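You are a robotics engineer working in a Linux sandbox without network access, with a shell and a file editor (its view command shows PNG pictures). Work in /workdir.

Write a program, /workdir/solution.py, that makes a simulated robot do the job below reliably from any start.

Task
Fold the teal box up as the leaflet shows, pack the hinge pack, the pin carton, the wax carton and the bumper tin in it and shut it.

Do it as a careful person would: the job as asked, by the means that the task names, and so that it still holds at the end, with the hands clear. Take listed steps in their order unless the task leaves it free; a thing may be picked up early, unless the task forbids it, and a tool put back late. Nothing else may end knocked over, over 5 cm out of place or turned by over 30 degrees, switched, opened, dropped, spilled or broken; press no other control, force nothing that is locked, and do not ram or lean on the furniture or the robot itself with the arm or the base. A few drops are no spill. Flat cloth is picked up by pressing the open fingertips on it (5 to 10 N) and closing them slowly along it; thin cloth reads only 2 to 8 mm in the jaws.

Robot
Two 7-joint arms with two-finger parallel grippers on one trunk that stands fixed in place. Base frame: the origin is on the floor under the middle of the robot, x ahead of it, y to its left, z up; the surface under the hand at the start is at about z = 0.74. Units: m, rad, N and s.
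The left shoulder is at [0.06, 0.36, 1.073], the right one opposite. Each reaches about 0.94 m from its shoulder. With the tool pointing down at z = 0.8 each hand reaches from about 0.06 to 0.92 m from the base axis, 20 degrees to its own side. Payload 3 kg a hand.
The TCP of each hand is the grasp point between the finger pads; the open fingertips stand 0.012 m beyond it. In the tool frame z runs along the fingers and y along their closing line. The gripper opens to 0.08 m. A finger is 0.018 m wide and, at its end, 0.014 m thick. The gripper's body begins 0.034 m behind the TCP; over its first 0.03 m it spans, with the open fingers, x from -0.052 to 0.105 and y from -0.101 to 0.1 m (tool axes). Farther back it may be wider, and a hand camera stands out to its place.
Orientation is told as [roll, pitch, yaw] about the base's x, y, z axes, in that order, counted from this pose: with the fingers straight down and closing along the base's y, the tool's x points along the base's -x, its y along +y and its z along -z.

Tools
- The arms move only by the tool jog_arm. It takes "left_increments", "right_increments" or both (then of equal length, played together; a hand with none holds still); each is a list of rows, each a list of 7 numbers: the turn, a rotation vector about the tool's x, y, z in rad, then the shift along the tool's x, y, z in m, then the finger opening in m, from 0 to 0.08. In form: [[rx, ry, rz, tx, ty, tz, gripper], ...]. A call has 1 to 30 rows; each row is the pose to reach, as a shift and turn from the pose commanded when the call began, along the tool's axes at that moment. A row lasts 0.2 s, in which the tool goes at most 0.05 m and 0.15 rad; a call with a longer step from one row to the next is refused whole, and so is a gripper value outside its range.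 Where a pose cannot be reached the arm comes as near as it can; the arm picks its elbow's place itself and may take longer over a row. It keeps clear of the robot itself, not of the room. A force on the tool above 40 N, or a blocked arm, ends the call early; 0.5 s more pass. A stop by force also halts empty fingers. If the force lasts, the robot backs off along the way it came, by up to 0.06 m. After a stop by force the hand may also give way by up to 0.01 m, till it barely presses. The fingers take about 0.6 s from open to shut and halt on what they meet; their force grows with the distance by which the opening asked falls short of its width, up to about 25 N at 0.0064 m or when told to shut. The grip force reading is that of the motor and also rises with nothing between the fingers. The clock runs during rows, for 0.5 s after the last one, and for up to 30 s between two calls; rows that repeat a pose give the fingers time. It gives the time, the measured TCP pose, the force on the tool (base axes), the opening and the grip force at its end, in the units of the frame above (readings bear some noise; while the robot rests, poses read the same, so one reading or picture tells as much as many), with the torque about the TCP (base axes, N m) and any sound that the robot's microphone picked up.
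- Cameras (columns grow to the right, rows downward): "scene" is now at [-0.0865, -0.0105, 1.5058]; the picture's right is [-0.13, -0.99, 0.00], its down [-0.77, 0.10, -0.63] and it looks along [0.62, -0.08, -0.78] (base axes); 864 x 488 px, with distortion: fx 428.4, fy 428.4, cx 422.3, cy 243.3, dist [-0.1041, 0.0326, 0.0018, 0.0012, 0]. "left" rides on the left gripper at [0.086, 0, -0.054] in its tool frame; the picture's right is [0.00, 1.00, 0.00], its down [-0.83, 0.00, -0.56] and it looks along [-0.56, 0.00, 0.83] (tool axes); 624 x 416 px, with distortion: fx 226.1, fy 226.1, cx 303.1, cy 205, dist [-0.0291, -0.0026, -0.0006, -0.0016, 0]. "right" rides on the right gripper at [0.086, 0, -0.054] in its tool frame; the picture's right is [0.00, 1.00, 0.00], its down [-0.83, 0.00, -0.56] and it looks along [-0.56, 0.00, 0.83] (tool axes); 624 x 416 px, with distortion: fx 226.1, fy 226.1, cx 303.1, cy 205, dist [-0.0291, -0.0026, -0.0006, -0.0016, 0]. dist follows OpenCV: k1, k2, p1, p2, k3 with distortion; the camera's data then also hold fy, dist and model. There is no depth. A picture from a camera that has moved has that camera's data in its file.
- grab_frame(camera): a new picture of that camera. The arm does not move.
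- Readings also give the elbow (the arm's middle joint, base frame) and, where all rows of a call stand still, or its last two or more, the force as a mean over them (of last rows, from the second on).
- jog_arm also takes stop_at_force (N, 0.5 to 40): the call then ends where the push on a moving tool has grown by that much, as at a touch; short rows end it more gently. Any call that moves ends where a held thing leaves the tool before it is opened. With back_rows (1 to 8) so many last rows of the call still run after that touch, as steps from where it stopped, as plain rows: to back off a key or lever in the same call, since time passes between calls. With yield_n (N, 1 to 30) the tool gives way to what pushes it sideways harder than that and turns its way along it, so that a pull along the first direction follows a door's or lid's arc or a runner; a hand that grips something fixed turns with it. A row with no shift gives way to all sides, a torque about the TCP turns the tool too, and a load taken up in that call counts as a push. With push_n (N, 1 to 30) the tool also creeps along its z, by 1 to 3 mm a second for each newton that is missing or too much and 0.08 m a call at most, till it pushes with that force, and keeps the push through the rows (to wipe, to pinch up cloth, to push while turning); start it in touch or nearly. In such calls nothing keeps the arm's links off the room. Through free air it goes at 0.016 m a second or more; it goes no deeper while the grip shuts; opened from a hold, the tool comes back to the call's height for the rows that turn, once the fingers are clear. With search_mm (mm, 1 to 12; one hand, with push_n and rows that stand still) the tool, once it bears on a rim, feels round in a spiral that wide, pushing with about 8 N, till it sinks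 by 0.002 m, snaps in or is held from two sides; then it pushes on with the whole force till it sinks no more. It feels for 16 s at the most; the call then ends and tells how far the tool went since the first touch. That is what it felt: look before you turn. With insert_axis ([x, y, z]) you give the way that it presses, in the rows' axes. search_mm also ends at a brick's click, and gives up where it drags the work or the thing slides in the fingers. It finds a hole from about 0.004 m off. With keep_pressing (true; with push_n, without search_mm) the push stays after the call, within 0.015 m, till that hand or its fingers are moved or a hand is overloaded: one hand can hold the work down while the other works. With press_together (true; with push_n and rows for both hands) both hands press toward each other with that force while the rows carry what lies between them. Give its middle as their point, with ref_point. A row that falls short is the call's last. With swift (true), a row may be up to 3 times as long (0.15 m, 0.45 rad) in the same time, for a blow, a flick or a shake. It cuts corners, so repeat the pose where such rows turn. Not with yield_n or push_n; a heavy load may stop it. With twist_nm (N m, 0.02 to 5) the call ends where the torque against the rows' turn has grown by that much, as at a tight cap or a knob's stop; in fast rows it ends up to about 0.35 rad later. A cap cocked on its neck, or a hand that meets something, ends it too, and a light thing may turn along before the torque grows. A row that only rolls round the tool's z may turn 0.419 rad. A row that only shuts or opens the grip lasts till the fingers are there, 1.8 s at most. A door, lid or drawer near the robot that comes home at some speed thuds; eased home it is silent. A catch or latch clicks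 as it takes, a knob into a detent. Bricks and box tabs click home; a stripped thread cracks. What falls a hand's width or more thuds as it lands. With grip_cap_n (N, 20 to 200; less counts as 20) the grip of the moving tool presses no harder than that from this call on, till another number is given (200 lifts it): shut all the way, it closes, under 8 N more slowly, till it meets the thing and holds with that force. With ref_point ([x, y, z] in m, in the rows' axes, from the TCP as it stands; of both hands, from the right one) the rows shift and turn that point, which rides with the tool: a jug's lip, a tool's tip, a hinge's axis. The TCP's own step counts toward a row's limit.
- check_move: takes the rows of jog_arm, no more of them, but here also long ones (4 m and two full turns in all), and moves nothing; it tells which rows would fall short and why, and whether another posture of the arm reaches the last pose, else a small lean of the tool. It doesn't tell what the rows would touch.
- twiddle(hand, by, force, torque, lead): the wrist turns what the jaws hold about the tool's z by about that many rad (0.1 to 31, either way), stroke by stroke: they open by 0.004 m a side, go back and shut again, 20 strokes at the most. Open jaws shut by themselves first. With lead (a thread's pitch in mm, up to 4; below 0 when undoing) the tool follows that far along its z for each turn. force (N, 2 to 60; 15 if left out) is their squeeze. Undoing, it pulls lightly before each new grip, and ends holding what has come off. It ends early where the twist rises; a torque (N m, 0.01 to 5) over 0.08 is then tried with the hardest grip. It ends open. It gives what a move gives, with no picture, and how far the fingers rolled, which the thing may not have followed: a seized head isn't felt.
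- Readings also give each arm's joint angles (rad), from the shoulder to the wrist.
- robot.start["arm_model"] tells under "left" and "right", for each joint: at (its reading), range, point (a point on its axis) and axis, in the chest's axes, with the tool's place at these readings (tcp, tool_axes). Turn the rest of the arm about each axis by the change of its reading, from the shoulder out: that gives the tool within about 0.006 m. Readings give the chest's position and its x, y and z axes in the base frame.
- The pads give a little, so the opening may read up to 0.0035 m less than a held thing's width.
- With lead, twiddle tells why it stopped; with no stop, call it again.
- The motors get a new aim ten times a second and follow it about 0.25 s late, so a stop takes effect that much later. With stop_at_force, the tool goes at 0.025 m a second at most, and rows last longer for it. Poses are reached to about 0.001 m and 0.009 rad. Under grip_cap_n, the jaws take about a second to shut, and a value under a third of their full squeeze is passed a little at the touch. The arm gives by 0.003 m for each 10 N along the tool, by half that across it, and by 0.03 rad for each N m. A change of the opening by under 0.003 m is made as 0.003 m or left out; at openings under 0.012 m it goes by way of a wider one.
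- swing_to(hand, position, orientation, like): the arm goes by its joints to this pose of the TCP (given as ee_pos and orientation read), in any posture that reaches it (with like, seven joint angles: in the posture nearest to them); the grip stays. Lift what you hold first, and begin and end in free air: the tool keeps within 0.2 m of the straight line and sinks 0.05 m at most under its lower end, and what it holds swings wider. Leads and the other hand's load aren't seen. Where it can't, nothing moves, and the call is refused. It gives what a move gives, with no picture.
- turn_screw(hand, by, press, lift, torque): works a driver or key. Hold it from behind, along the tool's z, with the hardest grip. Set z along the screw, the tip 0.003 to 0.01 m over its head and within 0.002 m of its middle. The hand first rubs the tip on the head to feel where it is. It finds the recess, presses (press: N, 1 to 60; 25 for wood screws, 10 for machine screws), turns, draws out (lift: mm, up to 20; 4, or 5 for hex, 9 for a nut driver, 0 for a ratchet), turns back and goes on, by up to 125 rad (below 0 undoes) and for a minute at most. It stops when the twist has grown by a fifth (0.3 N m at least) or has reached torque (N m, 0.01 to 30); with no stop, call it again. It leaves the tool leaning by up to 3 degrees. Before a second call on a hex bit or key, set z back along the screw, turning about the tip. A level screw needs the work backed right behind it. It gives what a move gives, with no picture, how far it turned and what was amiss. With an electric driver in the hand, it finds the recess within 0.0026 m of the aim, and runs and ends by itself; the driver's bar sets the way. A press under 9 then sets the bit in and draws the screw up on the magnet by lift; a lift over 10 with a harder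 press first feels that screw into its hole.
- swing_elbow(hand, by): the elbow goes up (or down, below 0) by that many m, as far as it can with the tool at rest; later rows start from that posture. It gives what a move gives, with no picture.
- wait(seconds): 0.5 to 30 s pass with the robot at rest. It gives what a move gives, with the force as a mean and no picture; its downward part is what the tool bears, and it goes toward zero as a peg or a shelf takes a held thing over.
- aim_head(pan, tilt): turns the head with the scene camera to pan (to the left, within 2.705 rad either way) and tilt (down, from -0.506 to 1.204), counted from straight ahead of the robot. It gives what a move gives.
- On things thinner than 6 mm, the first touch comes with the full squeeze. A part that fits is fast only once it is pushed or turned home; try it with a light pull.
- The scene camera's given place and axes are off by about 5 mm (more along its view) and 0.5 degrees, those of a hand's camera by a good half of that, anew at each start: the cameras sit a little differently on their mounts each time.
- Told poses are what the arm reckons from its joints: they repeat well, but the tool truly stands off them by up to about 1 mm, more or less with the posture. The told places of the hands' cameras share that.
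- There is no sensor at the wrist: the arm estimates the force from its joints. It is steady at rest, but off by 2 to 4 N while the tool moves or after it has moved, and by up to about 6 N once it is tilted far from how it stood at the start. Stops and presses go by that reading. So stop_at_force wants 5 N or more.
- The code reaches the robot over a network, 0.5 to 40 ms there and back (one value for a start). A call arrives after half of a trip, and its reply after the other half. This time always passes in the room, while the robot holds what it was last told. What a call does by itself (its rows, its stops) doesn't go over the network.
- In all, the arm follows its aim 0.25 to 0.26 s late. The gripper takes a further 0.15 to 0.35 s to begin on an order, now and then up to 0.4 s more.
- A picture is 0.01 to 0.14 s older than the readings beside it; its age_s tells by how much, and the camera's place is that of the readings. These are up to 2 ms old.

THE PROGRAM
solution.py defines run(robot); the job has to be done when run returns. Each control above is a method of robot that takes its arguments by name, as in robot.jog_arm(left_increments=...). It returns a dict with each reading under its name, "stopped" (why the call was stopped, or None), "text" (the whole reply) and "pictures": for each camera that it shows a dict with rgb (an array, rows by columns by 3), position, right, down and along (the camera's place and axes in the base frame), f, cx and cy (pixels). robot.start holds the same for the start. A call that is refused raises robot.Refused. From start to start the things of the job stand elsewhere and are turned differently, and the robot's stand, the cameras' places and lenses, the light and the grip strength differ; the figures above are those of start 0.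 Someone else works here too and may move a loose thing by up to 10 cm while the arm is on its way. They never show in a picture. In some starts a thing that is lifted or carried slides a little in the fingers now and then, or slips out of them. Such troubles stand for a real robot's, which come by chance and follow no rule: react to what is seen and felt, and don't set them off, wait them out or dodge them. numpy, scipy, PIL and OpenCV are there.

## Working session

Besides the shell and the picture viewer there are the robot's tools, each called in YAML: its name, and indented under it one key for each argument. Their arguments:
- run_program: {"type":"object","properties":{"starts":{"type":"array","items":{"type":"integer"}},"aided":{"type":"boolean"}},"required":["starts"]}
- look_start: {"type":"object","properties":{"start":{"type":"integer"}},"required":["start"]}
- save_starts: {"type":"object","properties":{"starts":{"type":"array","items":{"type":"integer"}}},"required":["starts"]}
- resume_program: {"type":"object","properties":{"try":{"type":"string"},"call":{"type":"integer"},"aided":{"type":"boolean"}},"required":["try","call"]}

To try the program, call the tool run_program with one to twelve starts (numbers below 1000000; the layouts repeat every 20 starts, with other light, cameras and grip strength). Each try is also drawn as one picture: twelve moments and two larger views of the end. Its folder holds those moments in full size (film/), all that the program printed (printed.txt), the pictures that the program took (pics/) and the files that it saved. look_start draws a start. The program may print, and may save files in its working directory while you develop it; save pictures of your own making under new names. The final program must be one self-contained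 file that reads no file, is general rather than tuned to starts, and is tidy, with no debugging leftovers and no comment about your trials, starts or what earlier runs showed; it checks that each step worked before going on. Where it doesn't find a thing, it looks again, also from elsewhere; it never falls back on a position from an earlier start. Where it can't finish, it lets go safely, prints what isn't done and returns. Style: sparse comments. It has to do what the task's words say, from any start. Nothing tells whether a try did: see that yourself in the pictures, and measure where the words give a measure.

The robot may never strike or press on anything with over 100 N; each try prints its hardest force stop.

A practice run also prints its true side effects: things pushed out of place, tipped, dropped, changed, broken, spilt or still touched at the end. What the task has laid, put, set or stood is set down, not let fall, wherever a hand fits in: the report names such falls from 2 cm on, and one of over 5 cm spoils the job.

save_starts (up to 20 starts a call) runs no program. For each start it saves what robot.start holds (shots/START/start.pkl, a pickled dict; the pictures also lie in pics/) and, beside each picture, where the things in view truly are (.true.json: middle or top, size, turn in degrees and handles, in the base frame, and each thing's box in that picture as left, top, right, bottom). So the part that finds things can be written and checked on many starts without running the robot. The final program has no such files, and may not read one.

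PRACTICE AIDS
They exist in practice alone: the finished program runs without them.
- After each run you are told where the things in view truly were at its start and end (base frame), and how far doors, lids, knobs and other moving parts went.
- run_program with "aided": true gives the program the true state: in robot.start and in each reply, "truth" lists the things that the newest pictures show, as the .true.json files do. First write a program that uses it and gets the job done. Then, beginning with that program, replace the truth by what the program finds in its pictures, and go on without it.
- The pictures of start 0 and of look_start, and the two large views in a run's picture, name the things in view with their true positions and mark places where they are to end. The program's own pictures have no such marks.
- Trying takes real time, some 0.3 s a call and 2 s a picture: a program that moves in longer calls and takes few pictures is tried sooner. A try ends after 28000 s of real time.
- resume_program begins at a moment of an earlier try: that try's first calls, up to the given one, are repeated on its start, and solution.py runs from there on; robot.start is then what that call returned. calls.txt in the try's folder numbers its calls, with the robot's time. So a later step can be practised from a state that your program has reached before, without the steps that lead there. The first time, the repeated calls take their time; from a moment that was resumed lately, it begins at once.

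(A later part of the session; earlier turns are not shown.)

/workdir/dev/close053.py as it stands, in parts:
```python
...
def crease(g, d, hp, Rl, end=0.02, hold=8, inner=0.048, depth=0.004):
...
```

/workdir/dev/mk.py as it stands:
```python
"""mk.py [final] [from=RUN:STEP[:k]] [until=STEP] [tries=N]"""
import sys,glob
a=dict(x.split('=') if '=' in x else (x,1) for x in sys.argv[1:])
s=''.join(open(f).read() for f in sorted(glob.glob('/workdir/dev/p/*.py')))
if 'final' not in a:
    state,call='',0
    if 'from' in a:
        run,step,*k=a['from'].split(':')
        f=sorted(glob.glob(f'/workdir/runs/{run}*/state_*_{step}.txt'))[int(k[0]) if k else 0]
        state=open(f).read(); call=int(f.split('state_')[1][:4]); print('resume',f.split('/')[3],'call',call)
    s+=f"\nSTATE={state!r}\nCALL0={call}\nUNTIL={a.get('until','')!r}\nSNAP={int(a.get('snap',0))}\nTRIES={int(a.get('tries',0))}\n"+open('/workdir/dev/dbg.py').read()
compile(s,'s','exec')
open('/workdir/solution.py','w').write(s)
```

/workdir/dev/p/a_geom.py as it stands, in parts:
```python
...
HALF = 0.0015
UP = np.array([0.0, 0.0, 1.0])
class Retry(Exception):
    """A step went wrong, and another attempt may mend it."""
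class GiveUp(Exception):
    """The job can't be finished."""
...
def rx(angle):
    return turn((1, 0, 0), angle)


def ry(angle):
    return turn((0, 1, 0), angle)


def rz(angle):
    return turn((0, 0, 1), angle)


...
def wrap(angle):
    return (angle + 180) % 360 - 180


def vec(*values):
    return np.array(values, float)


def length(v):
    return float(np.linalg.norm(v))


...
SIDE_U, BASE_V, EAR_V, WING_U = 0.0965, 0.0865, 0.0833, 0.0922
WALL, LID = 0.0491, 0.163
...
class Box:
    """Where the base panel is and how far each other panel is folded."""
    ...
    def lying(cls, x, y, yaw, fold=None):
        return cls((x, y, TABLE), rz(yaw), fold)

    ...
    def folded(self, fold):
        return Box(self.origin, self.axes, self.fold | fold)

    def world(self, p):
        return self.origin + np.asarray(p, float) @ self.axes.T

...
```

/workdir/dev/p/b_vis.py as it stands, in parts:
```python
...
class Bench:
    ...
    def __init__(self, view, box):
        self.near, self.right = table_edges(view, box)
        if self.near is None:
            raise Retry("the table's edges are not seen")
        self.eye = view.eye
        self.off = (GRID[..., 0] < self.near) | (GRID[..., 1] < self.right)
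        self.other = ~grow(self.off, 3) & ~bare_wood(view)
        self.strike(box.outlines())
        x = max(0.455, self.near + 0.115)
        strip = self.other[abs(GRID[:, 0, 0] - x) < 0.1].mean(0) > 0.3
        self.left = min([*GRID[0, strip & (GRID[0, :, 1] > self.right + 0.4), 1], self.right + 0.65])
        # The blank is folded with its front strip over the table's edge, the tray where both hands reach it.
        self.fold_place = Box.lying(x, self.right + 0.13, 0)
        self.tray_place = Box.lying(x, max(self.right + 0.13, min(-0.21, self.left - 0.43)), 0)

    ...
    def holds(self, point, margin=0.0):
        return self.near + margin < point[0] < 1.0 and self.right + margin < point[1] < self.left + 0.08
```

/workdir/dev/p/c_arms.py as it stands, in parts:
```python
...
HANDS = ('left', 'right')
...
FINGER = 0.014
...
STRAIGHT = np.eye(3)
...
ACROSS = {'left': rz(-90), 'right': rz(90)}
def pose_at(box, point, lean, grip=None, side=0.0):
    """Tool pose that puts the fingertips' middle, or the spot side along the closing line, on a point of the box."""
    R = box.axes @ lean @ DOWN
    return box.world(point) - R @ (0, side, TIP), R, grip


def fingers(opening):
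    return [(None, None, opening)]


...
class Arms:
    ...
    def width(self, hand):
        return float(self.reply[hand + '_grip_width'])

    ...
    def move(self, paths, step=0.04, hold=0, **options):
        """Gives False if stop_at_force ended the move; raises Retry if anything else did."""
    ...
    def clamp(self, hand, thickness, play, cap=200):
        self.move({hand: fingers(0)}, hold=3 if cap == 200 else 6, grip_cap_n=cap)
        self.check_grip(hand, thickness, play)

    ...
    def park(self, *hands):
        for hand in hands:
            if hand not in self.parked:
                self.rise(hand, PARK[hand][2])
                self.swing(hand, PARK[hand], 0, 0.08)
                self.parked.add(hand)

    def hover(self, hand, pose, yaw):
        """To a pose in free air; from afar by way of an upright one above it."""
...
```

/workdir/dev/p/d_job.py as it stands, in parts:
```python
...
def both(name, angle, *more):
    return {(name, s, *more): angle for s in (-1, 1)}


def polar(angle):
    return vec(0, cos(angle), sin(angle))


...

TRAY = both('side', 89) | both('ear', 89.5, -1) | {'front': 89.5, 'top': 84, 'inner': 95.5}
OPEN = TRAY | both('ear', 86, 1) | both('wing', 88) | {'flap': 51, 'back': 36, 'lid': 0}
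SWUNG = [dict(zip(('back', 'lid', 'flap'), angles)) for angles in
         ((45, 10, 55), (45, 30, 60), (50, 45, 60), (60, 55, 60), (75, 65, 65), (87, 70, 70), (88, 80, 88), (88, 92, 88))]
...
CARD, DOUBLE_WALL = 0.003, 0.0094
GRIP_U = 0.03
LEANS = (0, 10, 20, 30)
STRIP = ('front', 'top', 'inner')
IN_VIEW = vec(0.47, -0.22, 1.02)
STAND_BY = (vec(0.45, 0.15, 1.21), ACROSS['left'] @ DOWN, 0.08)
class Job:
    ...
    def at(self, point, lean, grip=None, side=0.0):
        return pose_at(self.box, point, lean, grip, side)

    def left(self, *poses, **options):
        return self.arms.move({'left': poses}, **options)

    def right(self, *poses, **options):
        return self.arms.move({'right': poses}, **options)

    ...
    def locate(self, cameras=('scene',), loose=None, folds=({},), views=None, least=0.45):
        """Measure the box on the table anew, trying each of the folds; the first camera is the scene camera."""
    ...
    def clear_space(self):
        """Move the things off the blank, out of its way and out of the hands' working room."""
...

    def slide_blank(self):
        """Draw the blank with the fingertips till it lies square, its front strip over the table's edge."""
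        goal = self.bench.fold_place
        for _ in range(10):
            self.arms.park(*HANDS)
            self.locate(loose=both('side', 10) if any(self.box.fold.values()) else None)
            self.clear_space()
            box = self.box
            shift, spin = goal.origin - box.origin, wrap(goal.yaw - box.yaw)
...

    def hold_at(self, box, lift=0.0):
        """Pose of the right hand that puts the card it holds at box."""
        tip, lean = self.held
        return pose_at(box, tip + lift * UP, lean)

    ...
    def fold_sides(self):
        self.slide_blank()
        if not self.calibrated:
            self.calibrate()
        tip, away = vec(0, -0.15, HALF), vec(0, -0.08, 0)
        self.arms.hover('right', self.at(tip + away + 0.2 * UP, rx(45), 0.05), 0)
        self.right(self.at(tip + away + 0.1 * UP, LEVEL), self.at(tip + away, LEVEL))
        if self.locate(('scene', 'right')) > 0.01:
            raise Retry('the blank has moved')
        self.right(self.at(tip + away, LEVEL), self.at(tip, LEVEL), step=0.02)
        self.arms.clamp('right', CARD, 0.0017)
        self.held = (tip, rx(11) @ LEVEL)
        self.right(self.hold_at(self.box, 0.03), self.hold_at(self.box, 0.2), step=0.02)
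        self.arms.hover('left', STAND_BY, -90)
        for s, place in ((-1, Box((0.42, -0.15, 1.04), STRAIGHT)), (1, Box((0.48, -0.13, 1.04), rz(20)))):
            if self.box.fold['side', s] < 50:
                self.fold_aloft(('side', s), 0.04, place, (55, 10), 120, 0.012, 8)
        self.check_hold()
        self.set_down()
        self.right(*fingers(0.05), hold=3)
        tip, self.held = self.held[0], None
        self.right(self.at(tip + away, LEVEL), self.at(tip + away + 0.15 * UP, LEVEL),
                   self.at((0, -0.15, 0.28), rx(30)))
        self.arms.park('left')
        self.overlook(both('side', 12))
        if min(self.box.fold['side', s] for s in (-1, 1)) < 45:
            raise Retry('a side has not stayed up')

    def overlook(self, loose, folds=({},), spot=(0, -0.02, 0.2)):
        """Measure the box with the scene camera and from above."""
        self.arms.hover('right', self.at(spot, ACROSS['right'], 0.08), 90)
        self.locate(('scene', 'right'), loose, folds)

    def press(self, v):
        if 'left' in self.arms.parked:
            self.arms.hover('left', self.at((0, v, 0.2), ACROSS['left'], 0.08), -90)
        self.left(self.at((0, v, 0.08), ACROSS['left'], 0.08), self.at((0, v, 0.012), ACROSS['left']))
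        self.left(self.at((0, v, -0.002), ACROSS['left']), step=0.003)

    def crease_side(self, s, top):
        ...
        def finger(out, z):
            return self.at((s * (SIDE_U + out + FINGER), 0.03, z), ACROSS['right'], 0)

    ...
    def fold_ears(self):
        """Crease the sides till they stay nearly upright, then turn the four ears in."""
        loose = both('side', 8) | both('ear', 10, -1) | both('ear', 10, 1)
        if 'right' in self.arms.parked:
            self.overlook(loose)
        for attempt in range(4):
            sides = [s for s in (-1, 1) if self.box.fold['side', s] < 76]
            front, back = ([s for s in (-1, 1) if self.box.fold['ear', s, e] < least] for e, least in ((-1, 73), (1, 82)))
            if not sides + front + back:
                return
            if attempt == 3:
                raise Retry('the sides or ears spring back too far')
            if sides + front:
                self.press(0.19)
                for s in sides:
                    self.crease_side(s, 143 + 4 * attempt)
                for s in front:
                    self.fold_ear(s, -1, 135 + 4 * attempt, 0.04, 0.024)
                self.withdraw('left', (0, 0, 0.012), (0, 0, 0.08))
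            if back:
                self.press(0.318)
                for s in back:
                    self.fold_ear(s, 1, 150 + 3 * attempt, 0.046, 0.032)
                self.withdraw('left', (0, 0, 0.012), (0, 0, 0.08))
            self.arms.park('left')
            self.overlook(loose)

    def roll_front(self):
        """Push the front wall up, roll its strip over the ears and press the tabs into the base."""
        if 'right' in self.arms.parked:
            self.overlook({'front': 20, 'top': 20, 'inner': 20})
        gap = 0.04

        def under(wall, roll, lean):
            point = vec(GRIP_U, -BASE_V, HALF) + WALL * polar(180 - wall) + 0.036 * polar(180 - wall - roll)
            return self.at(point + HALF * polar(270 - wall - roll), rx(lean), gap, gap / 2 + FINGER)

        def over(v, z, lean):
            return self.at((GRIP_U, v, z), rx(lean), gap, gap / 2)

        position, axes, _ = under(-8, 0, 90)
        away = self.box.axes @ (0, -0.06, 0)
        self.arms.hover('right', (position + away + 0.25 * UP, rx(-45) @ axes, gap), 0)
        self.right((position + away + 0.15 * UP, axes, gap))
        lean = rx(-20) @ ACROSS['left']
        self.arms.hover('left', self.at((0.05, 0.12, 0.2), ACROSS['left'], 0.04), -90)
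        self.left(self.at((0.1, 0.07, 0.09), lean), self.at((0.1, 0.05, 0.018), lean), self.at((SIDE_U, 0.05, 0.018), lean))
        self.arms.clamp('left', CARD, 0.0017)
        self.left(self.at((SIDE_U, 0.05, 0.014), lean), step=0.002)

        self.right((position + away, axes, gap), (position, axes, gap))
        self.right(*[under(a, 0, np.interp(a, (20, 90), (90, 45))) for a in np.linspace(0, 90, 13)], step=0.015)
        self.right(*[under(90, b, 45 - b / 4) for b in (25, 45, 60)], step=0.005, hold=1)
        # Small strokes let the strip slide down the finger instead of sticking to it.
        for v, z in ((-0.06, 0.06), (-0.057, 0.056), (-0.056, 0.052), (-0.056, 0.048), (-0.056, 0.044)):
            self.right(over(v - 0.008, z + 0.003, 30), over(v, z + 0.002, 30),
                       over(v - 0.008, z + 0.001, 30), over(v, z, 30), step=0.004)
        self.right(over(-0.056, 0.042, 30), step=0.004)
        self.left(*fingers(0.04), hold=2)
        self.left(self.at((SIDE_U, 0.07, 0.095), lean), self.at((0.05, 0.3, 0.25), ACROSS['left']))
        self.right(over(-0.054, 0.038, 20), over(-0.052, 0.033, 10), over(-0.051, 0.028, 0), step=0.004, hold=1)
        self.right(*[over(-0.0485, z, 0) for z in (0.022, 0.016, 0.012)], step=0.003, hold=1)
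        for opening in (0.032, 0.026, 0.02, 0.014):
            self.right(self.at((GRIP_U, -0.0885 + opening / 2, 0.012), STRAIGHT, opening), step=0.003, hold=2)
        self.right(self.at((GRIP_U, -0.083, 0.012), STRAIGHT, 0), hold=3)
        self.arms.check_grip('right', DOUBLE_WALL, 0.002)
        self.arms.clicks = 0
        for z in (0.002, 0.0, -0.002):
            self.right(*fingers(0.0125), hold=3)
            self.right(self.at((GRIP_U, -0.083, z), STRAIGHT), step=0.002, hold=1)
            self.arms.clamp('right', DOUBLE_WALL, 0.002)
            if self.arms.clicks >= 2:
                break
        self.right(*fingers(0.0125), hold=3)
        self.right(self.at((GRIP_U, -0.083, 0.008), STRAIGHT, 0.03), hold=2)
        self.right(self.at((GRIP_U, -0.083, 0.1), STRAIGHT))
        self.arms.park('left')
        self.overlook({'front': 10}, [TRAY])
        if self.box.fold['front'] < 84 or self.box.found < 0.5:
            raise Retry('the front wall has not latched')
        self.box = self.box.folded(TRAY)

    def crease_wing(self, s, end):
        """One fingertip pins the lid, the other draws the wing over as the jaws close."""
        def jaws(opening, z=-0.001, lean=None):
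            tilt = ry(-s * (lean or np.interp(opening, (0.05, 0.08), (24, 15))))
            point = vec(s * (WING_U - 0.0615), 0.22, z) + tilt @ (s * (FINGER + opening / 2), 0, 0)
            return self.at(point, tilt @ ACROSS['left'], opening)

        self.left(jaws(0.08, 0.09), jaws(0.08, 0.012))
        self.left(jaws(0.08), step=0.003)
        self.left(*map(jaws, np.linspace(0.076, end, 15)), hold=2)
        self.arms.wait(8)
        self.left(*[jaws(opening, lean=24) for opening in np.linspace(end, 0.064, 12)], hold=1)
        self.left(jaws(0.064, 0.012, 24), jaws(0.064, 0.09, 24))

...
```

resume_program:
  try: "062_start15"
  call: 52
  aided: true

```text
start 15: the program ran to its end; ended at 80 s after 13 calls; force stops 1, the hardest at 40 N; side effects: none; picture: runs/064_start15/film.png
truly, at the start (base frame, m): teal box middle [0.45, -0.235, 0.741], turned -25.0 degrees; hinge pack middle [0.747, -0.236, 0.75], turned 163.0 degrees; teal box inside top [0.45, -0.233, 0.743], turned -25.0 degrees; pin carton middle [0.626, -0.297, 0.75], turned 97.0 degrees; wax carton middle [0.75, -0.068, 0.749], turned 27.0 degrees; bumper tin middle [0.651, -0.136, 0.752], turned 127.0 degrees; teal box right front ear middle [0.511, -0.388, 0.741], turned to -0.0 degrees (shut 90.0, open 0.0); teal box inner wall middle [0.378, -0.385, 0.741], turned to -0.0 degrees (shut 90.0, open 0.0); leaflet middle [0.511, 0.208, 0.873], turned 1.0 degrees; teal box wall top middle [0.39, -0.36, 0.741], turned to -0.0 degrees (shut 90.0, open 0.0); teal box front wall middle [0.402, -0.335, 0.741], turned to -0.0 degrees (shut 90.0, open 0.0); teal box right side middle [0.559, -0.287, 0.741], turned to 0.0 degrees (shut 90.0, open 0.0); teal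 box left lid wing middle [0.444, 0.012, 0.741], turned to 0.0 degrees (shut 90.0, open 0.0); teal box left back ear middle [0.388, -0.083, 0.741], turned to 0.0 degrees (shut 90.0, open 0.0); teal box lid middle [0.543, -0.038, 0.741], turned to 0.0 degrees (shut 90.0, open 0.0); teal box lid flap middle [0.587, 0.053, 0.741], turned to -0.0 degrees (shut 90.0, open 0.0)
truly, at the end (base frame, m): teal box middle [0.443, -0.29, 0.742], turned -18.0 degrees; hinge pack middle [0.747, -0.236, 0.75], turned 163.0 degrees; teal box inside top [0.444, -0.289, 0.743], turned -18.0 degrees; pin carton middle [0.676, -0.316, 0.75], turned 90.0 degrees; wax carton middle [0.75, -0.068, 0.749], turned 27.0 degrees; bumper tin middle [0.76, -0.149, 0.75], turned 127.0 degrees; teal box lid middle [0.509, -0.083, 0.741], turned to 0.0 degrees (shut 90.0, open 0.0); teal box front wall middle [0.41, -0.396, 0.742], turned to 0.0 degrees (shut 90.0, open 0.0); teal box wall top middle [0.401, -0.423, 0.742], turned to 0.0 degrees (shut 90.0, open 0.0); teal box back wall middle [0.477, -0.184, 0.742], turned to -0.0 degrees (shut 90.0, open 0.0); teal box inner wall middle [0.393, -0.449, 0.742], turned to 0.0 degrees (shut 90.0, open 0.0); teal box left lid wing middle [0.404, -0.047, 0.742], turned to 0.0 degrees (shut 90.0, open 0.0); teal box right front ear middle [0.525, -0.434, 0.742], turned to 0.0 degrees (shut 90.0, open 0.0); teal box lid flap middle [0.539, 0.014, 0.742], turned to 0.0 degrees (shut 90.0, open 0.0); teal box right side middle [0.559, -0.327, 0.742], turned to 0.0 degrees (shut 90.0, open 0.0); teal box right lid wing middle [0.616, -0.113, 0.742], turned to 0.0 degrees (shut 90.0, open 0.0)
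truly, parts that move: teal box right front ear turns from 90 (shut) to 0 (open) degrees: -0 at the start, -0 to -0 on the way, 0 at the end; teal box inner wall turns from 90 (shut) to 0 (open) degrees: -0 at the start, -0 to -0 on the way, 0 at the end; teal box wall top turns from 90 (shut) to 0 (open) degrees: -0 at the start, -0 to -0 on the way, 0 at the end; teal box front wall turns from 90 (shut) to 0 (open) degrees: -0 at the start, -0 to -0 on the way, 0 at the end; teal box right side turns from 90 (shut) to 0 (open) degrees: 0 at the start, 0 to 0 on the way, 0 at the end; teal box left lid wing turns from 90 (shut) to 0 (open) degrees: 0 at the start, 0 to 0 on the way, 0 at the end; teal box left back ear turns from 90 (shut) to 0 (open) degrees: 0 at the start, 0 to 0 on the way, -0 at the end; teal box lid turns from 90 (shut) to 0 (open) degrees: 0 at the start, 0 to 0 on the way, 0 at the end
```

```bash
cd /workdir; cat runs/064*/log.txt | sed -E 's/ g=[^ ]* q=\[[^]]*\] R/ R/' | cut -c1-200; python /tmp/t6.py 2>&1 | grep near | cut -c1-130
```

```text
[ 0.5425 -0.0375  0.7535] [ 0.5424 -0.0379  0.7552]
[ 0.422  -0.2903  0.7535] [ 0.4218 -0.2898  0.755 ]
#7 t=75 jog L p=[ 0.535 -0.046  0.755] F=[0. 2. 6.] R p=[ 0.425 -0.303  0.755] F=[1. 3. 7.] g=0.0796/0 q=[ 0.2  0.3 -0.   2.8  0.1  0.  -1.1]  
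    [0.0, 0.0, 1.168] [-0.01, 0.18, 0.14] [0.2421, -0.328, 1.342] [ 0.4251 -0.3039  0.7535]
     [ 0.4485 -0.2487  0.74  ] -23 [0.449, -0.242, 0.742] -24.0
#8 t=76 jog L p=[ 0.527 -0.055  0.755] F=[1. 2. 7.] R p=[ 0.428 -0.317  0.755] F=[0. 2. 2.] g=0.0797/0 q=[ 0.1  0.3 -0.   2.8  0.   0.  -1.1]  
    [0.0, 0.0, 1.216] [-0.07, -0.12, 0.01] [0.2429, -0.3369, 1.3419] [ 0.4283 -0.3175  0.7535]
     [ 0.4492 -0.2613  0.74  ] -20 [0.449, -0.25, 0.742] -23.0
#9 t=76 jog L p=[ 0.517 -0.065  0.755] F=[1. 4. 6.] R p=[ 0.431 -0.331  0.755] F=[-1.  1.  5.] g=0.0797/0 q=[ 0.1  0.3  0.   2.7  0.   0.  -1.2]  
    [0.0, 0.0, 1.257] [-0.26, 0.06, -0.05] [0.245, -0.3449, 1.342] [ 0.4316 -0.331   0.7535]
     [ 0.45   -0.2739  0.74  ] -18 [0.447, -0.259, 0.741] -22.0
#10 t=77 jog L p=[ 0.509 -0.074  0.755] F=[1. 5. 8.] R p=[ 0.435 -0.344  0.755] F=[-1.  2.  7.] g=0.0798/0 q=[ 0.   0.4  0.   2.7 -0.   0.1 -1.2]  
    [0.0, 0.0, 1.299] [-0.25, -0.25, 0.02] [0.2459, -0.3539, 1.3411] [ 0.4348 -0.3443  0.7535]
     [ 0.4507 -0.2865  0.74  ] -15 [0.447, -0.267, 0.742] -21.0
#11 t=78 jog L p=[ 0.5   -0.084  0.755] F=[2. 4. 8.] R p=[ 0.438 -0.358  0.755] F=[0. 2. 6.] g=0.0798/0 q=[-0.   0.4  0.   2.7 -0.1  0.1 -1.3]  
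    [0.0, -0.002, 1.347] [-0.11, 0.04, -0.06] [0.2469, -0.3629, 1.341] [ 0.4382 -0.3576  0.7535]
     [ 0.4514 -0.299   0.74  ] -13 [0.445, -0.276, 0.742] -19.0
#12 t=79 jog L p=[ 0.491 -0.095  0.755] F=[0. 5. 9.] R p=[ 0.441 -0.37   0.755] F=[0. 2. 6.] g=0.0797/0 q=[-0.1  0.4  0.   2.7 -0.1  0.1 -1.4]  
    [0.0, 0.0, 1.395] [-0.12, 0.01, 0.01] [0.248, -0.371, 1.3399] [ 0.4415 -0.3707  0.7535]
     [ 0.4521 -0.3116  0.74  ] -10 [0.444, -0.285, 0.742] -18.0
#13 t=80 jog L p=[ 0.487 -0.1    0.755] F=[ 0. -0.  3.] R p=[ 0.442 -0.377  0.755] F=[1. 0. 0.] g=0.0798/0 q=[-0.1  0.4  0.   2.7 -0.1  0.1 -1.4] STOP stopped in row 2 (right hand): the force on the t
stopped in row 2 (right hand): the force on the tool passed its limit at 40 N (the readings are from after the stop); the commanded pose is now the measured one
0 near 0.210 right -0.340 left 0.260 box [ 0.47  -0.167] -4 fold [ 0.455 -0.21 ] tray [ 0.455 -0.21 ] 4 t 0.6
1 near 0.254 right -0.336 left 0.268 box [ 0.487 -0.198] -7 fold [ 0.455 -0.206] tray [ 0.455 -0.206] 4 t 0.7
2 near 0.260 right -0.340 left 0.252 box [ 0.514 -0.149] -34 fold [ 0.455 -0.21 ] tray [ 0.455 -0.21 ] 4 t 0.6
3 near 0.362 right -0.339 left 0.264 box [ 0.516 -0.104] 38 fold [ 0.477 -0.209] tray [ 0.477 -0.209] 4 t 0.5
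4 near 0.208 right -0.437 left 0.160 box [ 0.503 -0.315] -13 fold [ 0.455 -0.307] tray [ 0.455 -0.27 ] 4 t 0.6
5 near 0.212 right -0.388 left 0.220 box [ 0.39  -0.186] -8 fold [ 0.455 -0.258] tray [ 0.455 -0.21 ] 4 t 0.6
6 near 0.309 right -0.389 left 0.208 box [ 0.468 -0.132] -33 fold [ 0.455 -0.259] tray [ 0.455 -0.222] 4 t 0.6
7 near 0.308 right -0.384 left 0.208 box [ 0.531 -0.144] 35 fold [ 0.455 -0.254] tray [ 0.455 -0.222] 4 t 0.6
8 near 0.259 right -0.340 left 0.260 box [ 0.488 -0.055] 39 fold [ 0.455 -0.21 ] tray [ 0.455 -0.21 ] 4 t 0.5
9 near 0.210 right -0.438 left 0.152 box [ 0.395 -0.238] -29 fold [ 0.455 -0.308] tray [ 0.455 -0.278] 4 t 0.6
10 near 0.209 right -0.443 left 0.148 box [ 0.366 -0.245] -7 fold [ 0.455 -0.313] tray [ 0.455 -0.282] 4 t 0.8
11 near 0.262 right -0.341 left 0.252 box [ 0.434 -0.165] -25 fold [ 0.455 -0.211] tray [ 0.455 -0.21 ] 4 t 0.6
12 near 0.210 right -0.440 left 0.148 box [ 0.426 -0.221] 2 fold [ 0.455 -0.31 ] tray [ 0.455 -0.282] 4 t 0.6
13 near 0.209 right -0.439 left 0.172 box [ 0.365 -0.207] -4 fold [ 0.455 -0.309] tray [ 0.455 -0.258] 4 t 0.6
14 near 0.310 right -0.337 left 0.264 box [ 0.475 -0.144] -10 fold [ 0.455 -0.207] tray [ 0.455 -0.207] 4 t 0.5
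15 near 0.259 right -0.492 left 0.116 box [ 0.448 -0.236] -25 fold [ 0.455 -0.362] tray [ 0.455 -0.314] 4 t 0.8
16 near 0.258 right -0.341 left 0.256 box [ 0.454 -0.175] 21 fold [ 0.455 -0.211] tray [ 0.455 -0.21 ] 4 t 0.7
17 near 0.257 right -0.443 left 0.164 box [ 0.54 -0.23] 7 fold [ 0.455 -0.313] tray [ 0.455 -0.266] 4 t 0.7
18 near 0.262 right -0.339 left 0.264 box [ 0.494 -0.167] -3 fold [ 0.455 -0.209] tray [ 0.455 -0.209] 4 t 0.5
19 near 0.261 right -0.339 left 0.252 box [ 0.463 -0.129] 2 fold [ 0.455 -0.209] tray [ 0.455 -0.209] 4 t 0.5
```

```bash
cd /workdir; python - <<'EOF'
p='dev/p/d_job.py'; s=open(p).read()
def rep(a,b,n=1):
    global s
    assert s.count(a)>=1,a
    s=s.replace(a,b,n)
a=s.index("    def slide_blank(self):"); b=s.index("    def hold_at(self")
s=s[:a]+'''    def at_edge(self):
        shift = self.bench.fold_place.origin - self.box.origin
        return abs(shift[0]) < 0.02 and -0.008 < shift[1] < 0.015 and abs(self.box.yaw) < 5

    def slide_blank(self):
        """Draw the blank with the fingertips till it lies square, its front strip over the table's edge."""
        flat = max(self.box.fold.values()) < 10
        for _ in range(12):
            self.arms.park(*HANDS)
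            self.locate(loose=None if flat else both('side', 10))
            self.clear_space()
            if self.at_edge():
                return
            box = self.box
            shift, spin = self.bench.fold_place.origin - box.origin, wrap(-box.yaw)
            # The fingertips creep over the card, and must not get as far as a slot or crease.
            share = min(1.3, 0.13 / (length(shift) + 0.16 * abs(spin) * D))
            path = [Box(box.origin + t * shift, rz(box.yaw + t * spin)) for t in np.linspace(0, share, 7)]
            spots = {hand: v for hand, v in (('left', 0.22), ('right', 0.005))
                     if all(self.bench.holds(b.world((u, v, 0)), 0.015) for b in path for u in (-0.05, 0.05))}
            if len(spots) == 2 and (abs(spin) < 4 or not flat):
                del spots['right']
            if not spots:
                raise GiveUp('the blank lies too far over the edge to be drawn')
            square = rz(np.clip(box.yaw, -45, 45) - box.yaw)

            def poses(boxes, z):
                return {hand: [pose_at(b, (0, v, z), square @ ACROSS[hand], 0.08) for b in boxes] for hand, v in spots.items()}

            for hand, (pose,) in poses([box], 0.2).items():
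                self.arms.hover(hand, pose, -90 if hand == 'left' else 90)
            self.arms.move(poses([box], 0.012))
            self.arms.move(poses([box], HALF), step=0.003)
            self.arms.move(poses(path, HALF), step=0.005, stop_at_force=15)
            self.arms.move({hand: [(self.arms.aim[hand][0] + 0.03 * UP, None, None)] for hand in spots}, step=0.015)
            self.box = path[4].folded(box.fold)
        raise Retry('the blank does not follow the fingers')

'''+s[b:]
rep("if self.locate(('scene', 'right')) > 0.01:","if self.locate() > 0.01:")
rep('''            return self.at((s * (SIDE_U + out + FINGER), 0.03, z), ACROSS['right'], 0)''',
    '''            return self.at((s * (SIDE_U + out), 0.03, z), ry(12 * (s < 0)) @ ACROSS['right'], 0, s * FINGER)''')
rep('''        if 'right' in self.arms.parked:
            self.overlook(loose)
        for attempt in range(4):
''','''        for attempt in range(4):
            self.take_stock(loose)
''')
rep('''    def press(self, v):''','''    def take_stock(self, loose, folds=({},)):
        """Measure the half-folded blank, unless that has just been done, and draw it back if it has strayed."""
        if 'right' in self.arms.parked:
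            self.overlook(loose, folds)
        if not self.at_edge():
            self.slide_blank()
            self.overlook(loose)

    def press(self, v):''')
a=s.index("    def roll_front(self):"); b=s.index("    def crease_wing(self")
s=s[:a]+'''    def roll_front(self):
        """Push the front wall up, roll its strip over the ears and press the tabs into the base."""
        self.take_stock(dict.fromkeys(STRIP, 10), [{}, *CURLED, TRAY])
        if self.box.fold['front'] < 84:
            self.curl_strip()
            self.latch_strip()
            self.arms.park('left')
            self.overlook({'front': 10}, [*CURLED, TRAY])
        if self.box.fold['front'] < 84:
            raise Retry('the front wall has not latched')
        self.box = self.box.folded(TRAY)

    def over_wall(self, v, z, lean, opening=0.04):
        """Pose of the right hand astride the front wall, by the edge of its inner fingertip."""
        return self.at((GRIP_U, v, z), rx(lean), opening, opening / 2)

    def curl_strip(self):
        def under(wall, roll, lean):
            point = vec(GRIP_U, -BASE_V, HALF) + WALL * polar(180 - wall) + 0.036 * polar(180 - wall - roll)
            return self.at(point + HALF * polar(270 - wall - roll), rx(lean), 0.04, 0.02 + FINGER)

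        wall, curled = self.box.fold['front'], self.box.fold['top'] > 30
        rising = [under(a, 0, np.interp(a, (20, 90), (90, 45))) for a in np.linspace(wall - 8, 90, 14)]
        away = self.box.axes @ (0, -0.06, 0)
        if curled:
            self.arms.hover('right', self.over_wall(-0.1, 0.2, 30, 0.06), 0)
        else:
            position, axes, opening = rising[0]
            self.arms.hover('right', (position + away + 0.25 * UP, rx(-45) @ axes, opening), 0)
            self.right((position + away + 0.15 * UP, axes, None))
        lean = rx(-24) @ ACROSS['left']
        self.arms.hover('left', self.at((0.03, 0.14, 0.2), lean, 0.04), -90)
        self.left(self.at((0.1, 0.08, 0.09), lean), self.at((0.1, 0.055, 0.018), lean), self.at((SIDE_U, 0.055, 0.018), lean))
        self.arms.clamp('left', CARD, 0.0017)
        self.left(self.at((SIDE_U, 0.055, 0.014), lean), step=0.002)

        if curled:
            self.right(self.over_wall(-0.1, 0.1, 30, 0.06), self.over_wall(-0.088, 0.06, 30, 0.06), step=0.02)
            self.right(self.over_wall(-0.038, 0.06, 30, 0.06), self.over_wall(-0.055, 0.05, 30), step=0.004)
        else:
            self.right((position + away, axes, None), rising[0])
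            self.right(*rising, step=0.015)
            self.right(*[under(90, b, 45 - b / 4) for b in (25, 45, 60)], step=0.005, hold=1)
            # Small strokes let the strip slide down the finger instead of sticking to it.
            for v, z in ((-0.06, 0.06), (-0.057, 0.056), (-0.056, 0.052), (-0.056, 0.048), (-0.056, 0.044)):
                strokes = ((-0.008, 0.003), (0, 0.002), (-0.008, 0.001), (0, 0))
                self.right(*[self.over_wall(v + dv, z + dz, 30) for dv, dz in strokes], step=0.004)
        self.right(self.over_wall(-0.056, 0.042, 30), step=0.004)
        self.left(*fingers(0.04), hold=2)
        self.left(self.at((SIDE_U, 0.085, 0.095), lean), self.at((0.03, 0.3, 0.25), ACROSS['left']))

    def latch_strip(self):
        def pinch(opening):
            # Leaning, the inner finger rises as it closes, which keeps the tabs from jamming on the base.
            return self.at((GRIP_U, -0.0925, 0.02), rx(-12), opening, -opening / 2)

        def astride(z, opening=None):
            return self.at((GRIP_U, -0.083, z), STRAIGHT, opening)

        self.right(*[self.over_wall(*p) for p in ((-0.054, 0.038, 20), (-0.052, 0.033, 10), (-0.051, 0.028, 0))],
                   step=0.004, hold=1)
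        self.right(self.over_wall(-0.05, 0.02, -6), pinch(0.042), step=0.003, hold=1)
        for opening in (0.032, 0.026, 0.02, 0.014):
            self.right(pinch(opening), step=0.003, hold=2)
        self.right(pinch(0.014)[:2] + (0,), hold=3)
        self.right(astride(0.016), step=0.003, hold=2)
        self.arms.clicks = 0
        for z in (0.002, 0.0, -0.002):
            if self.arms.clicks < 2 and self.arms.width('right') < 0.014:
                self.right(*fingers(0.0125), hold=3)
                self.right(astride(z), step=0.002, hold=1)
                self.right(*fingers(0), hold=3)
        self.right(*fingers(self.arms.width('right') + 0.004), hold=3)
        self.right(astride(0.012, 0.03), self.at((GRIP_U, -0.075, 0.02), STRAIGHT, 0.06), hold=2)
        self.right(self.at((GRIP_U, -0.075, 0.1), STRAIGHT), step=0.015)

'''+s[b:]
rep("SWUNG = [","CURLED = [dict(zip(STRIP, angles)) for angles in ((0, 0, 0), (45, 0, 0), (52, 58, 10), (52, 58, 46), (32, 60, 30))]\nSWUNG = [")
rep("STRIP = ('front', 'top', 'inner')\n","")
rep("TRAY = both('side', 89)","STRIP = ('front', 'top', 'inner')\nTRAY = both('side', 89)")
open(p,'w').write(s)
p='dev/p/b_vis.py'; s=open(p).read()
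rep("self.fold_place = Box.lying(x, self.right + 0.13, 0)","self.fold_place = Box.lying(max(x, np.interp(self.right, (-0.43, -0.34), (0.478, 0.455))), self.right + 0.13, 0)")
open(p,'w').write(s)
EOF
python dev/mk.py from=062_start2:roll_front until=roll_front tries=1 snap=1
```

```text
resume 062_start2 call 241
```

resume_program:
  try: "062_start2"
  call: 241
  aided: true

```text
start 2: the program ran to its end; ended at 583 s after 84 calls; force stops 0; side effects: none; picture: runs/065_start2/film.png
truly, at the start (base frame, m): teal box middle [0.515, -0.149, 0.742], turned -34.0 degrees; hinge pack middle [0.75, -0.004, 0.753], turned 51.0 degrees; teal box inside top [0.516, -0.147, 0.743], turned -34.0 degrees; pin carton middle [0.7, -0.116, 0.753], turned -9.0 degrees; wax carton middle [0.638, 0.136, 0.752], turned 163.0 degrees; bumper tin middle [0.739, 0.179, 0.75], turned 10.0 degrees; leaflet middle [0.54, 0.344, 0.873], turned 0.0 degrees; teal box left lid wing middle [0.544, 0.096, 0.741], turned to 0.0 degrees (shut 90.0, open 0.0); teal box lid middle [0.635, 0.032, 0.741], turned to -0.0 degrees (shut 90.0, open 0.0); teal box lid flap middle [0.691, 0.117, 0.741], turned to 0.0 degrees (shut 90.0, open 0.0); teal box left back ear middle [0.475, 0.01, 0.741], turned to 0.0 degrees (shut 90.0, open 0.0); teal box back wall middle [0.576, -0.056, 0.742], turned to -0.0 degrees (shut 90.0, open 0.0); teal box right front ear middle [0.553, -0.309, 0.741], turned to 0.0 degrees (shut 90.0, open 0.0); teal box right side middle [0.616, -0.216, 0.741], turned to -0.0 degrees (shut 90.0, open 0.0); teal box right lid wing middle [0.729, -0.027, 0.741], turned to -0.0 degrees (shut 90.0, open 0.0); teal box left side middle [0.414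, -0.082, 0.741], turned to -0.0 degrees (shut 90.0, open 0.0)
truly, at the end (base frame, m): teal box middle [0.457, -0.208, 0.742], turned 1.0 degrees; hinge pack middle [0.796, -0.15, 0.75], turned 90.0 degrees; teal box inside top [0.457, -0.206, 0.743], turned 1.0 degrees; pin carton middle [0.797, -0.257, 0.75], turned -90.0 degrees; wax carton middle [0.713, -0.233, 0.749], turned 91.0 degrees; bumper tin middle [0.739, 0.179, 0.75], turned 10.0 degrees; teal box wall top middle [0.458, -0.292, 0.791], turned to 85.0 degrees (shut 90.0, open 0.0); teal box inner wall middle [0.458, -0.288, 0.767], turned to 94.2 degrees (shut 90.0, open 0.0); teal box front wall middle [0.458, -0.295, 0.766], turned to 89.4 degrees (shut 90.0, open 0.0); teal box right front ear middle [0.526, -0.291, 0.767], turned to 89.6 degrees (shut 90.0, open 0.0); teal box left front ear middle [0.39, -0.292, 0.767], turned to 89.6 degrees (shut 90.0, open 0.0); teal box right side middle [0.554, -0.207, 0.766], turned to 88.9 degrees (shut 90.0, open 0.0); teal box left side middle [0.36, -0.209, 0.766], turned to 88.9 degrees (shut 90.0, open 0.0); teal box left back ear middle [0.386, -0.125, 0.767], turned to 87.6 degrees (shut 90.0, open 0.0); teal box right back ear middle [0.525, -0.123, 0.767], turned to 87.3 degrees (shut 90.0, open 0.0); teal box back wall middle [0.455, -0.097, 0.742], turned to -0.1 degrees (shut 90.0, open 0.0)
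truly, parts that move: teal box left lid wing turns from 90 (shut) to 0 (open) degrees: 0 at the start, 0 to 0 on the way, 0 at the end; teal box lid turns from 90 (shut) to 0 (open) degrees: -0 at the start, -0 to -0 on the way, -0 at the end; teal box lid flap turns from 90 (shut) to 0 (open) degrees: 0 at the start, 0 to 0 on the way, 0 at the end; teal box left back ear turns from 90 (shut) to 0 (open) degrees: 0 at the start, 0 to 88 on the way, 87.6 at the end; teal box back wall turns from 90 (shut) to 0 (open) degrees: -0 at the start, -0.4 to 0.7 on the way, -0.1 at the end; teal box right front ear turns from 90 (shut) to 0 (open) degrees: 0 at the start, 0 to 99.5 on the way, 89.6 at the end; teal box right side turns from 90 (shut) to 0 (open) degrees: -0 at the start, -0 to 90.1 on the way, 88.9 at the end; teal box right lid wing turns from 90 (shut) to 0 (open) degrees: -0 at the start, -0 to 0.1 on the way, 0.1 at the end
The box is folded, packed and shut.
```

```bash
cd /workdir; cat runs/065*/log.txt | sed -E 's/ q=\[[^]]*\]//g; s/ s-=.*//' | cut -c1-150 | tail -n +38
```

```text
#278 t=542 jog L p=[0.485 0.091 1.002] F=[-0. -0.  0.] g=0.0400/0  
     true [0.457, -0.208, 0.741] 0 front=90 top=97 inner=9
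#280 t=545 jog R p=[ 0.488 -0.279  0.782] F=[-0.  1.  3.] g=0.0403/1  
     true [0.457, -0.208, 0.741] 0 front=90 top=98 inner=27
#282 t=547 jog R p=[ 0.487 -0.278  0.768] F=[1. 0. 0.] g=0.0418/3  
     true [0.457, -0.209, 0.741] 0 front=90 top=98 inner=46
#284 t=549 jog R p=[ 0.488 -0.284  0.768] F=[ 0.  2. -2.] g=0.0329/3  
     true [0.456, -0.211, 0.742] 0 front=90 top=98 inner=54
#286 t=550 jog R p=[ 0.487 -0.287  0.77 ] F=[ 0.  2. -0.] g=0.0281/8  
     true [0.456, -0.211, 0.742] 0 front=90 top=97 inner=60
#288 t=551 jog R p=[ 0.487 -0.29   0.772] F=[ 0. -3.  2.] g=0.0244/21  
     true [0.456, -0.213, 0.743] 1 front=90 top=86 inner=76
#290 t=553 jog R p=[ 0.488 -0.292  0.772] F=[ 0. -0.  3.] g=0.0207/19  
     true [0.456, -0.214, 0.742] 1 front=90 top=77 inner=90
#292 t=554 jog R p=[ 0.487 -0.292  0.771] F=[ 2. -0.  1.] g=0.0122/26  
     true [0.456, -0.209, 0.742] 0 front=90 top=70 inner=110
#294 t=556 jog R p=[ 0.487 -0.292  0.77 ] F=[-3. -0.  4.] g=0.0092/18  
     true [0.456, -0.208, 0.742] 0 front=90 top=70 inner=110
#296 t=558 jog R p=[ 0.487 -0.292  0.77 ] F=[-1.  1. -0.] g=0.0122/0  
     true [0.456, -0.209, 0.742] 0 front=90 top=70 inner=108
#298 t=560 jog R p=[ 0.488 -0.292  0.759] F=[-5.  1. 13.] g=0.0122/0  
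     true [0.456, -0.209, 0.742] 0 front=90 top=70 inner=108
#300 t=561 jog R p=[ 0.488 -0.292  0.759] F=[-3.  0. 12.] g=0.0092/26  
     true [0.457, -0.208, 0.742] 0 front=90 top=73 inner=107
#302 t=563 jog R p=[ 0.488 -0.292  0.759] F=[-1.  1. -3.] g=0.0122/0  
     true [0.457, -0.209, 0.742] 0 front=90 top=75 inner=104
#304 t=564 jog R p=[ 0.488 -0.292  0.758] F=[-4.  0. 11.] g=0.0122/0  ['heard: click, click']
     true [0.457, -0.209, 0.742] 0 front=90 top=84 inner=96
#306 t=566 jog R p=[ 0.488 -0.292  0.758] F=[-3.  0. 12.] g=0.0092/26  
     true [0.457, -0.208, 0.742] 0 front=90 top=85 inner=95
#308 t=568 jog R p=[ 0.488 -0.292  0.758] F=[ 1. -1. -2.] g=0.0133/0  
     true [0.457, -0.208, 0.742] 0 front=89 top=85 inner=94
#310 t=570 jog R p=[ 0.487 -0.284  0.772] F=[ 1.  0. -1.] g=0.0596/0  
     true [0.457, -0.208, 0.742] 0 front=89 top=85 inner=94
#312 t=572 jog R p=[ 0.487 -0.284  0.852] F=[-0. -0. -2.] g=0.0596/0  
     true [0.457, -0.208, 0.742] 0 front=89 top=85 inner=94
#314 t=573 jog L p=[0.485 0.091 1.12 ] F=[ 1.  0. -1.] g=0.0400/0  
     true [0.457, -0.208, 0.742] 0 front=89 top=85 inner=94
#316 t=575 swi L p=[0.42 0.3  1.12] F=[ 1. -1. -1.] g=0.0400/0  
#317 t=577 jog L p=[0.42  0.301 1.12 ] F=[ 1. -0.  1.] g=0.0799/0  
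     true [0.457, -0.208, 0.742] 0 front=89 top=85 inner=94
#319 t=579 jog R p=[ 0.488 -0.284  1.061] F=[ 0.  0. -1.] g=0.0596/0  
     true [0.457, -0.208, 0.742] 0 front=89 top=85 inner=94
#321 t=582 swi R p=[ 0.457 -0.229  1.07 ] F=[ 0. -0. -2.] g=0.0596/0  
#322 t=583 jog R p=[ 0.457 -0.228  0.953] F=[-1.  1. -0.] g=0.0795/0  
     true [0.457, -0.208, 0.742] 0 front=89 top=85 inner=94
== locate #325 est [ 0.4564 -0.2074  0.74  ] yaw 0.4 found 0.81 err [-1.  1. -0.] dyaw -0.6 tilt 0 e-+=89/88 e++=89/87
!! The box is folded, packed and shut.
end t 582.9 cpu 1.590359017
```

```bash
cd /workdir; python - <<'EOF'
p='dev/p/d_job.py'; s=open(p).read()
def rep(a,b,n=1):
    global s
    assert s.count(a)>=1,a
    s=s.replace(a,b,n)
rep('''        self.right(pinch(0.014)[:2] + (0,), hold=3)
''','''        for _ in range(5):
            self.right(*fingers(0), hold=3)
            if self.arms.width('right') < 0.0145:
                break
            self.right(*fingers(self.arms.width('right') + 0.003), hold=2)
''')
rep("for z in (0.002, 0.0, -0.002):","for z in (0.002, -0.001, -0.003, -0.005):")
open(p,'w').write(s)
EOF
python dev/mk.py from=062_start2:roll_front:1 tries=2 snap=1
```

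```text
resume 062_start2 call 279
```

resume_program:
  try: "062_start2"
  call: 279
  aided: true

```text
start 2: the program ran to its end; ended at 1052 s after 347 calls; force stops 0; side effects: none; picture: runs/066_start2/film.png
truly, at the start (base frame, m): teal box middle [0.515, -0.149, 0.742], turned -34.0 degrees; hinge pack middle [0.75, -0.004, 0.753], turned 51.0 degrees; teal box inside top [0.516, -0.147, 0.743], turned -34.0 degrees; pin carton middle [0.7, -0.116, 0.753], turned -9.0 degrees; wax carton middle [0.638, 0.136, 0.752], turned 163.0 degrees; bumper tin middle [0.739, 0.179, 0.75], turned 10.0 degrees; leaflet middle [0.54, 0.344, 0.873], turned 0.0 degrees; teal box left lid wing middle [0.544, 0.096, 0.741], turned to 0.0 degrees (shut 90.0, open 0.0); teal box lid middle [0.635, 0.032, 0.741], turned to -0.0 degrees (shut 90.0, open 0.0); teal box lid flap middle [0.691, 0.117, 0.741], turned to 0.0 degrees (shut 90.0, open 0.0); teal box left back ear middle [0.475, 0.01, 0.741], turned to 0.0 degrees (shut 90.0, open 0.0); teal box back wall middle [0.576, -0.056, 0.742], turned to -0.0 degrees (shut 90.0, open 0.0); teal box right front ear middle [0.553, -0.309, 0.741], turned to 0.0 degrees (shut 90.0, open 0.0); teal box right side middle [0.616, -0.216, 0.741], turned to -0.0 degrees (shut 90.0, open 0.0); teal box right lid wing middle [0.729, -0.027, 0.741], turned to -0.0 degrees (shut 90.0, open 0.0); teal box left side middle [0.414, -0.082, 0.741], turned to -0.0 degrees (shut 90.0, open 0.0)
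truly, at the end (base frame, m): teal box middle [0.455, -0.232, 0.741], turned 1.0 degrees; hinge pack middle [0.489, -0.187, 0.753], turned 91.0 degrees; teal box inside top [0.455, -0.23, 0.743], turned 1.0 degrees; pin carton middle [0.493, -0.267, 0.753], turned -88.0 degrees; wax carton middle [0.417, -0.203, 0.752], turned 91.0 degrees; bumper tin middle [0.423, -0.274, 0.753], turned 12.0 degrees; leaflet middle [0.54, 0.344, 0.873], turned 0.0 degrees; teal box wall top middle [0.457, -0.315, 0.791], turned to 79.7 degrees (shut 90.0, open 0.0); teal box front wall middle [0.457, -0.319, 0.766], turned to 89.5 degrees (shut 90.0, open 0.0); teal box inner wall middle [0.457, -0.311, 0.768], turned to 99.3 degrees (shut 90.0, open 0.0); teal box lid flap middle [0.457, -0.307, 0.767], turned to 86.2 degrees (shut 90.0, open 0.0); teal box lid middle [0.455, -0.225, 0.789], turned to 93.6 degrees (shut 90.0, open 0.0); teal box left lid wing middle [0.364, -0.23, 0.77], turned to 92.0 degrees (shut 90.0, open 0.0); teal box left side middle [0.359, -0.234, 0.766], turned to 89.4 degrees (shut 90.0, open 0.0); teal box right side middle [0.552, -0.23, 0.766], turned to 89.4 degrees (shut 90.0, open 0.0)
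truly, parts that move: teal box left lid wing turns from 90 (shut) to 0 (open) degrees: 0 at the start, 0 to 155.2 on the way, 92 at the end; teal box lid turns from 90 (shut) to 0 (open) degrees: -0 at the start, -1.6 to 93.6 on the way, 93.6 at the end; teal box lid flap turns from 90 (shut) to 0 (open) degrees: 0 at the start, 0 to 108.4 on the way, 86.2 at the end; teal box left back ear turns from 90 (shut) to 0 (open) degrees: 0 at the start, 0 to 90.1 on the way, 89.4 at the end; teal box back wall turns from 90 (shut) to 0 (open) degrees: -0 at the start, -2.6 to 90.5 on the way, 87.5 at the end; teal box right front ear turns from 90 (shut) to 0 (open) degrees: 0 at the start, 0 to 100.8 on the way, 89.6 at the end; teal box right side turns from 90 (shut) to 0 (open) degrees: -0 at the start, -0 to 90 on the way, 89.4 at the end; teal box right lid wing turns from 90 (shut) to 0 (open) degrees: -0 at the start, -0.2 to 151.4 on the way, 89.8 at the end
The box is folded, packed and shut.
```

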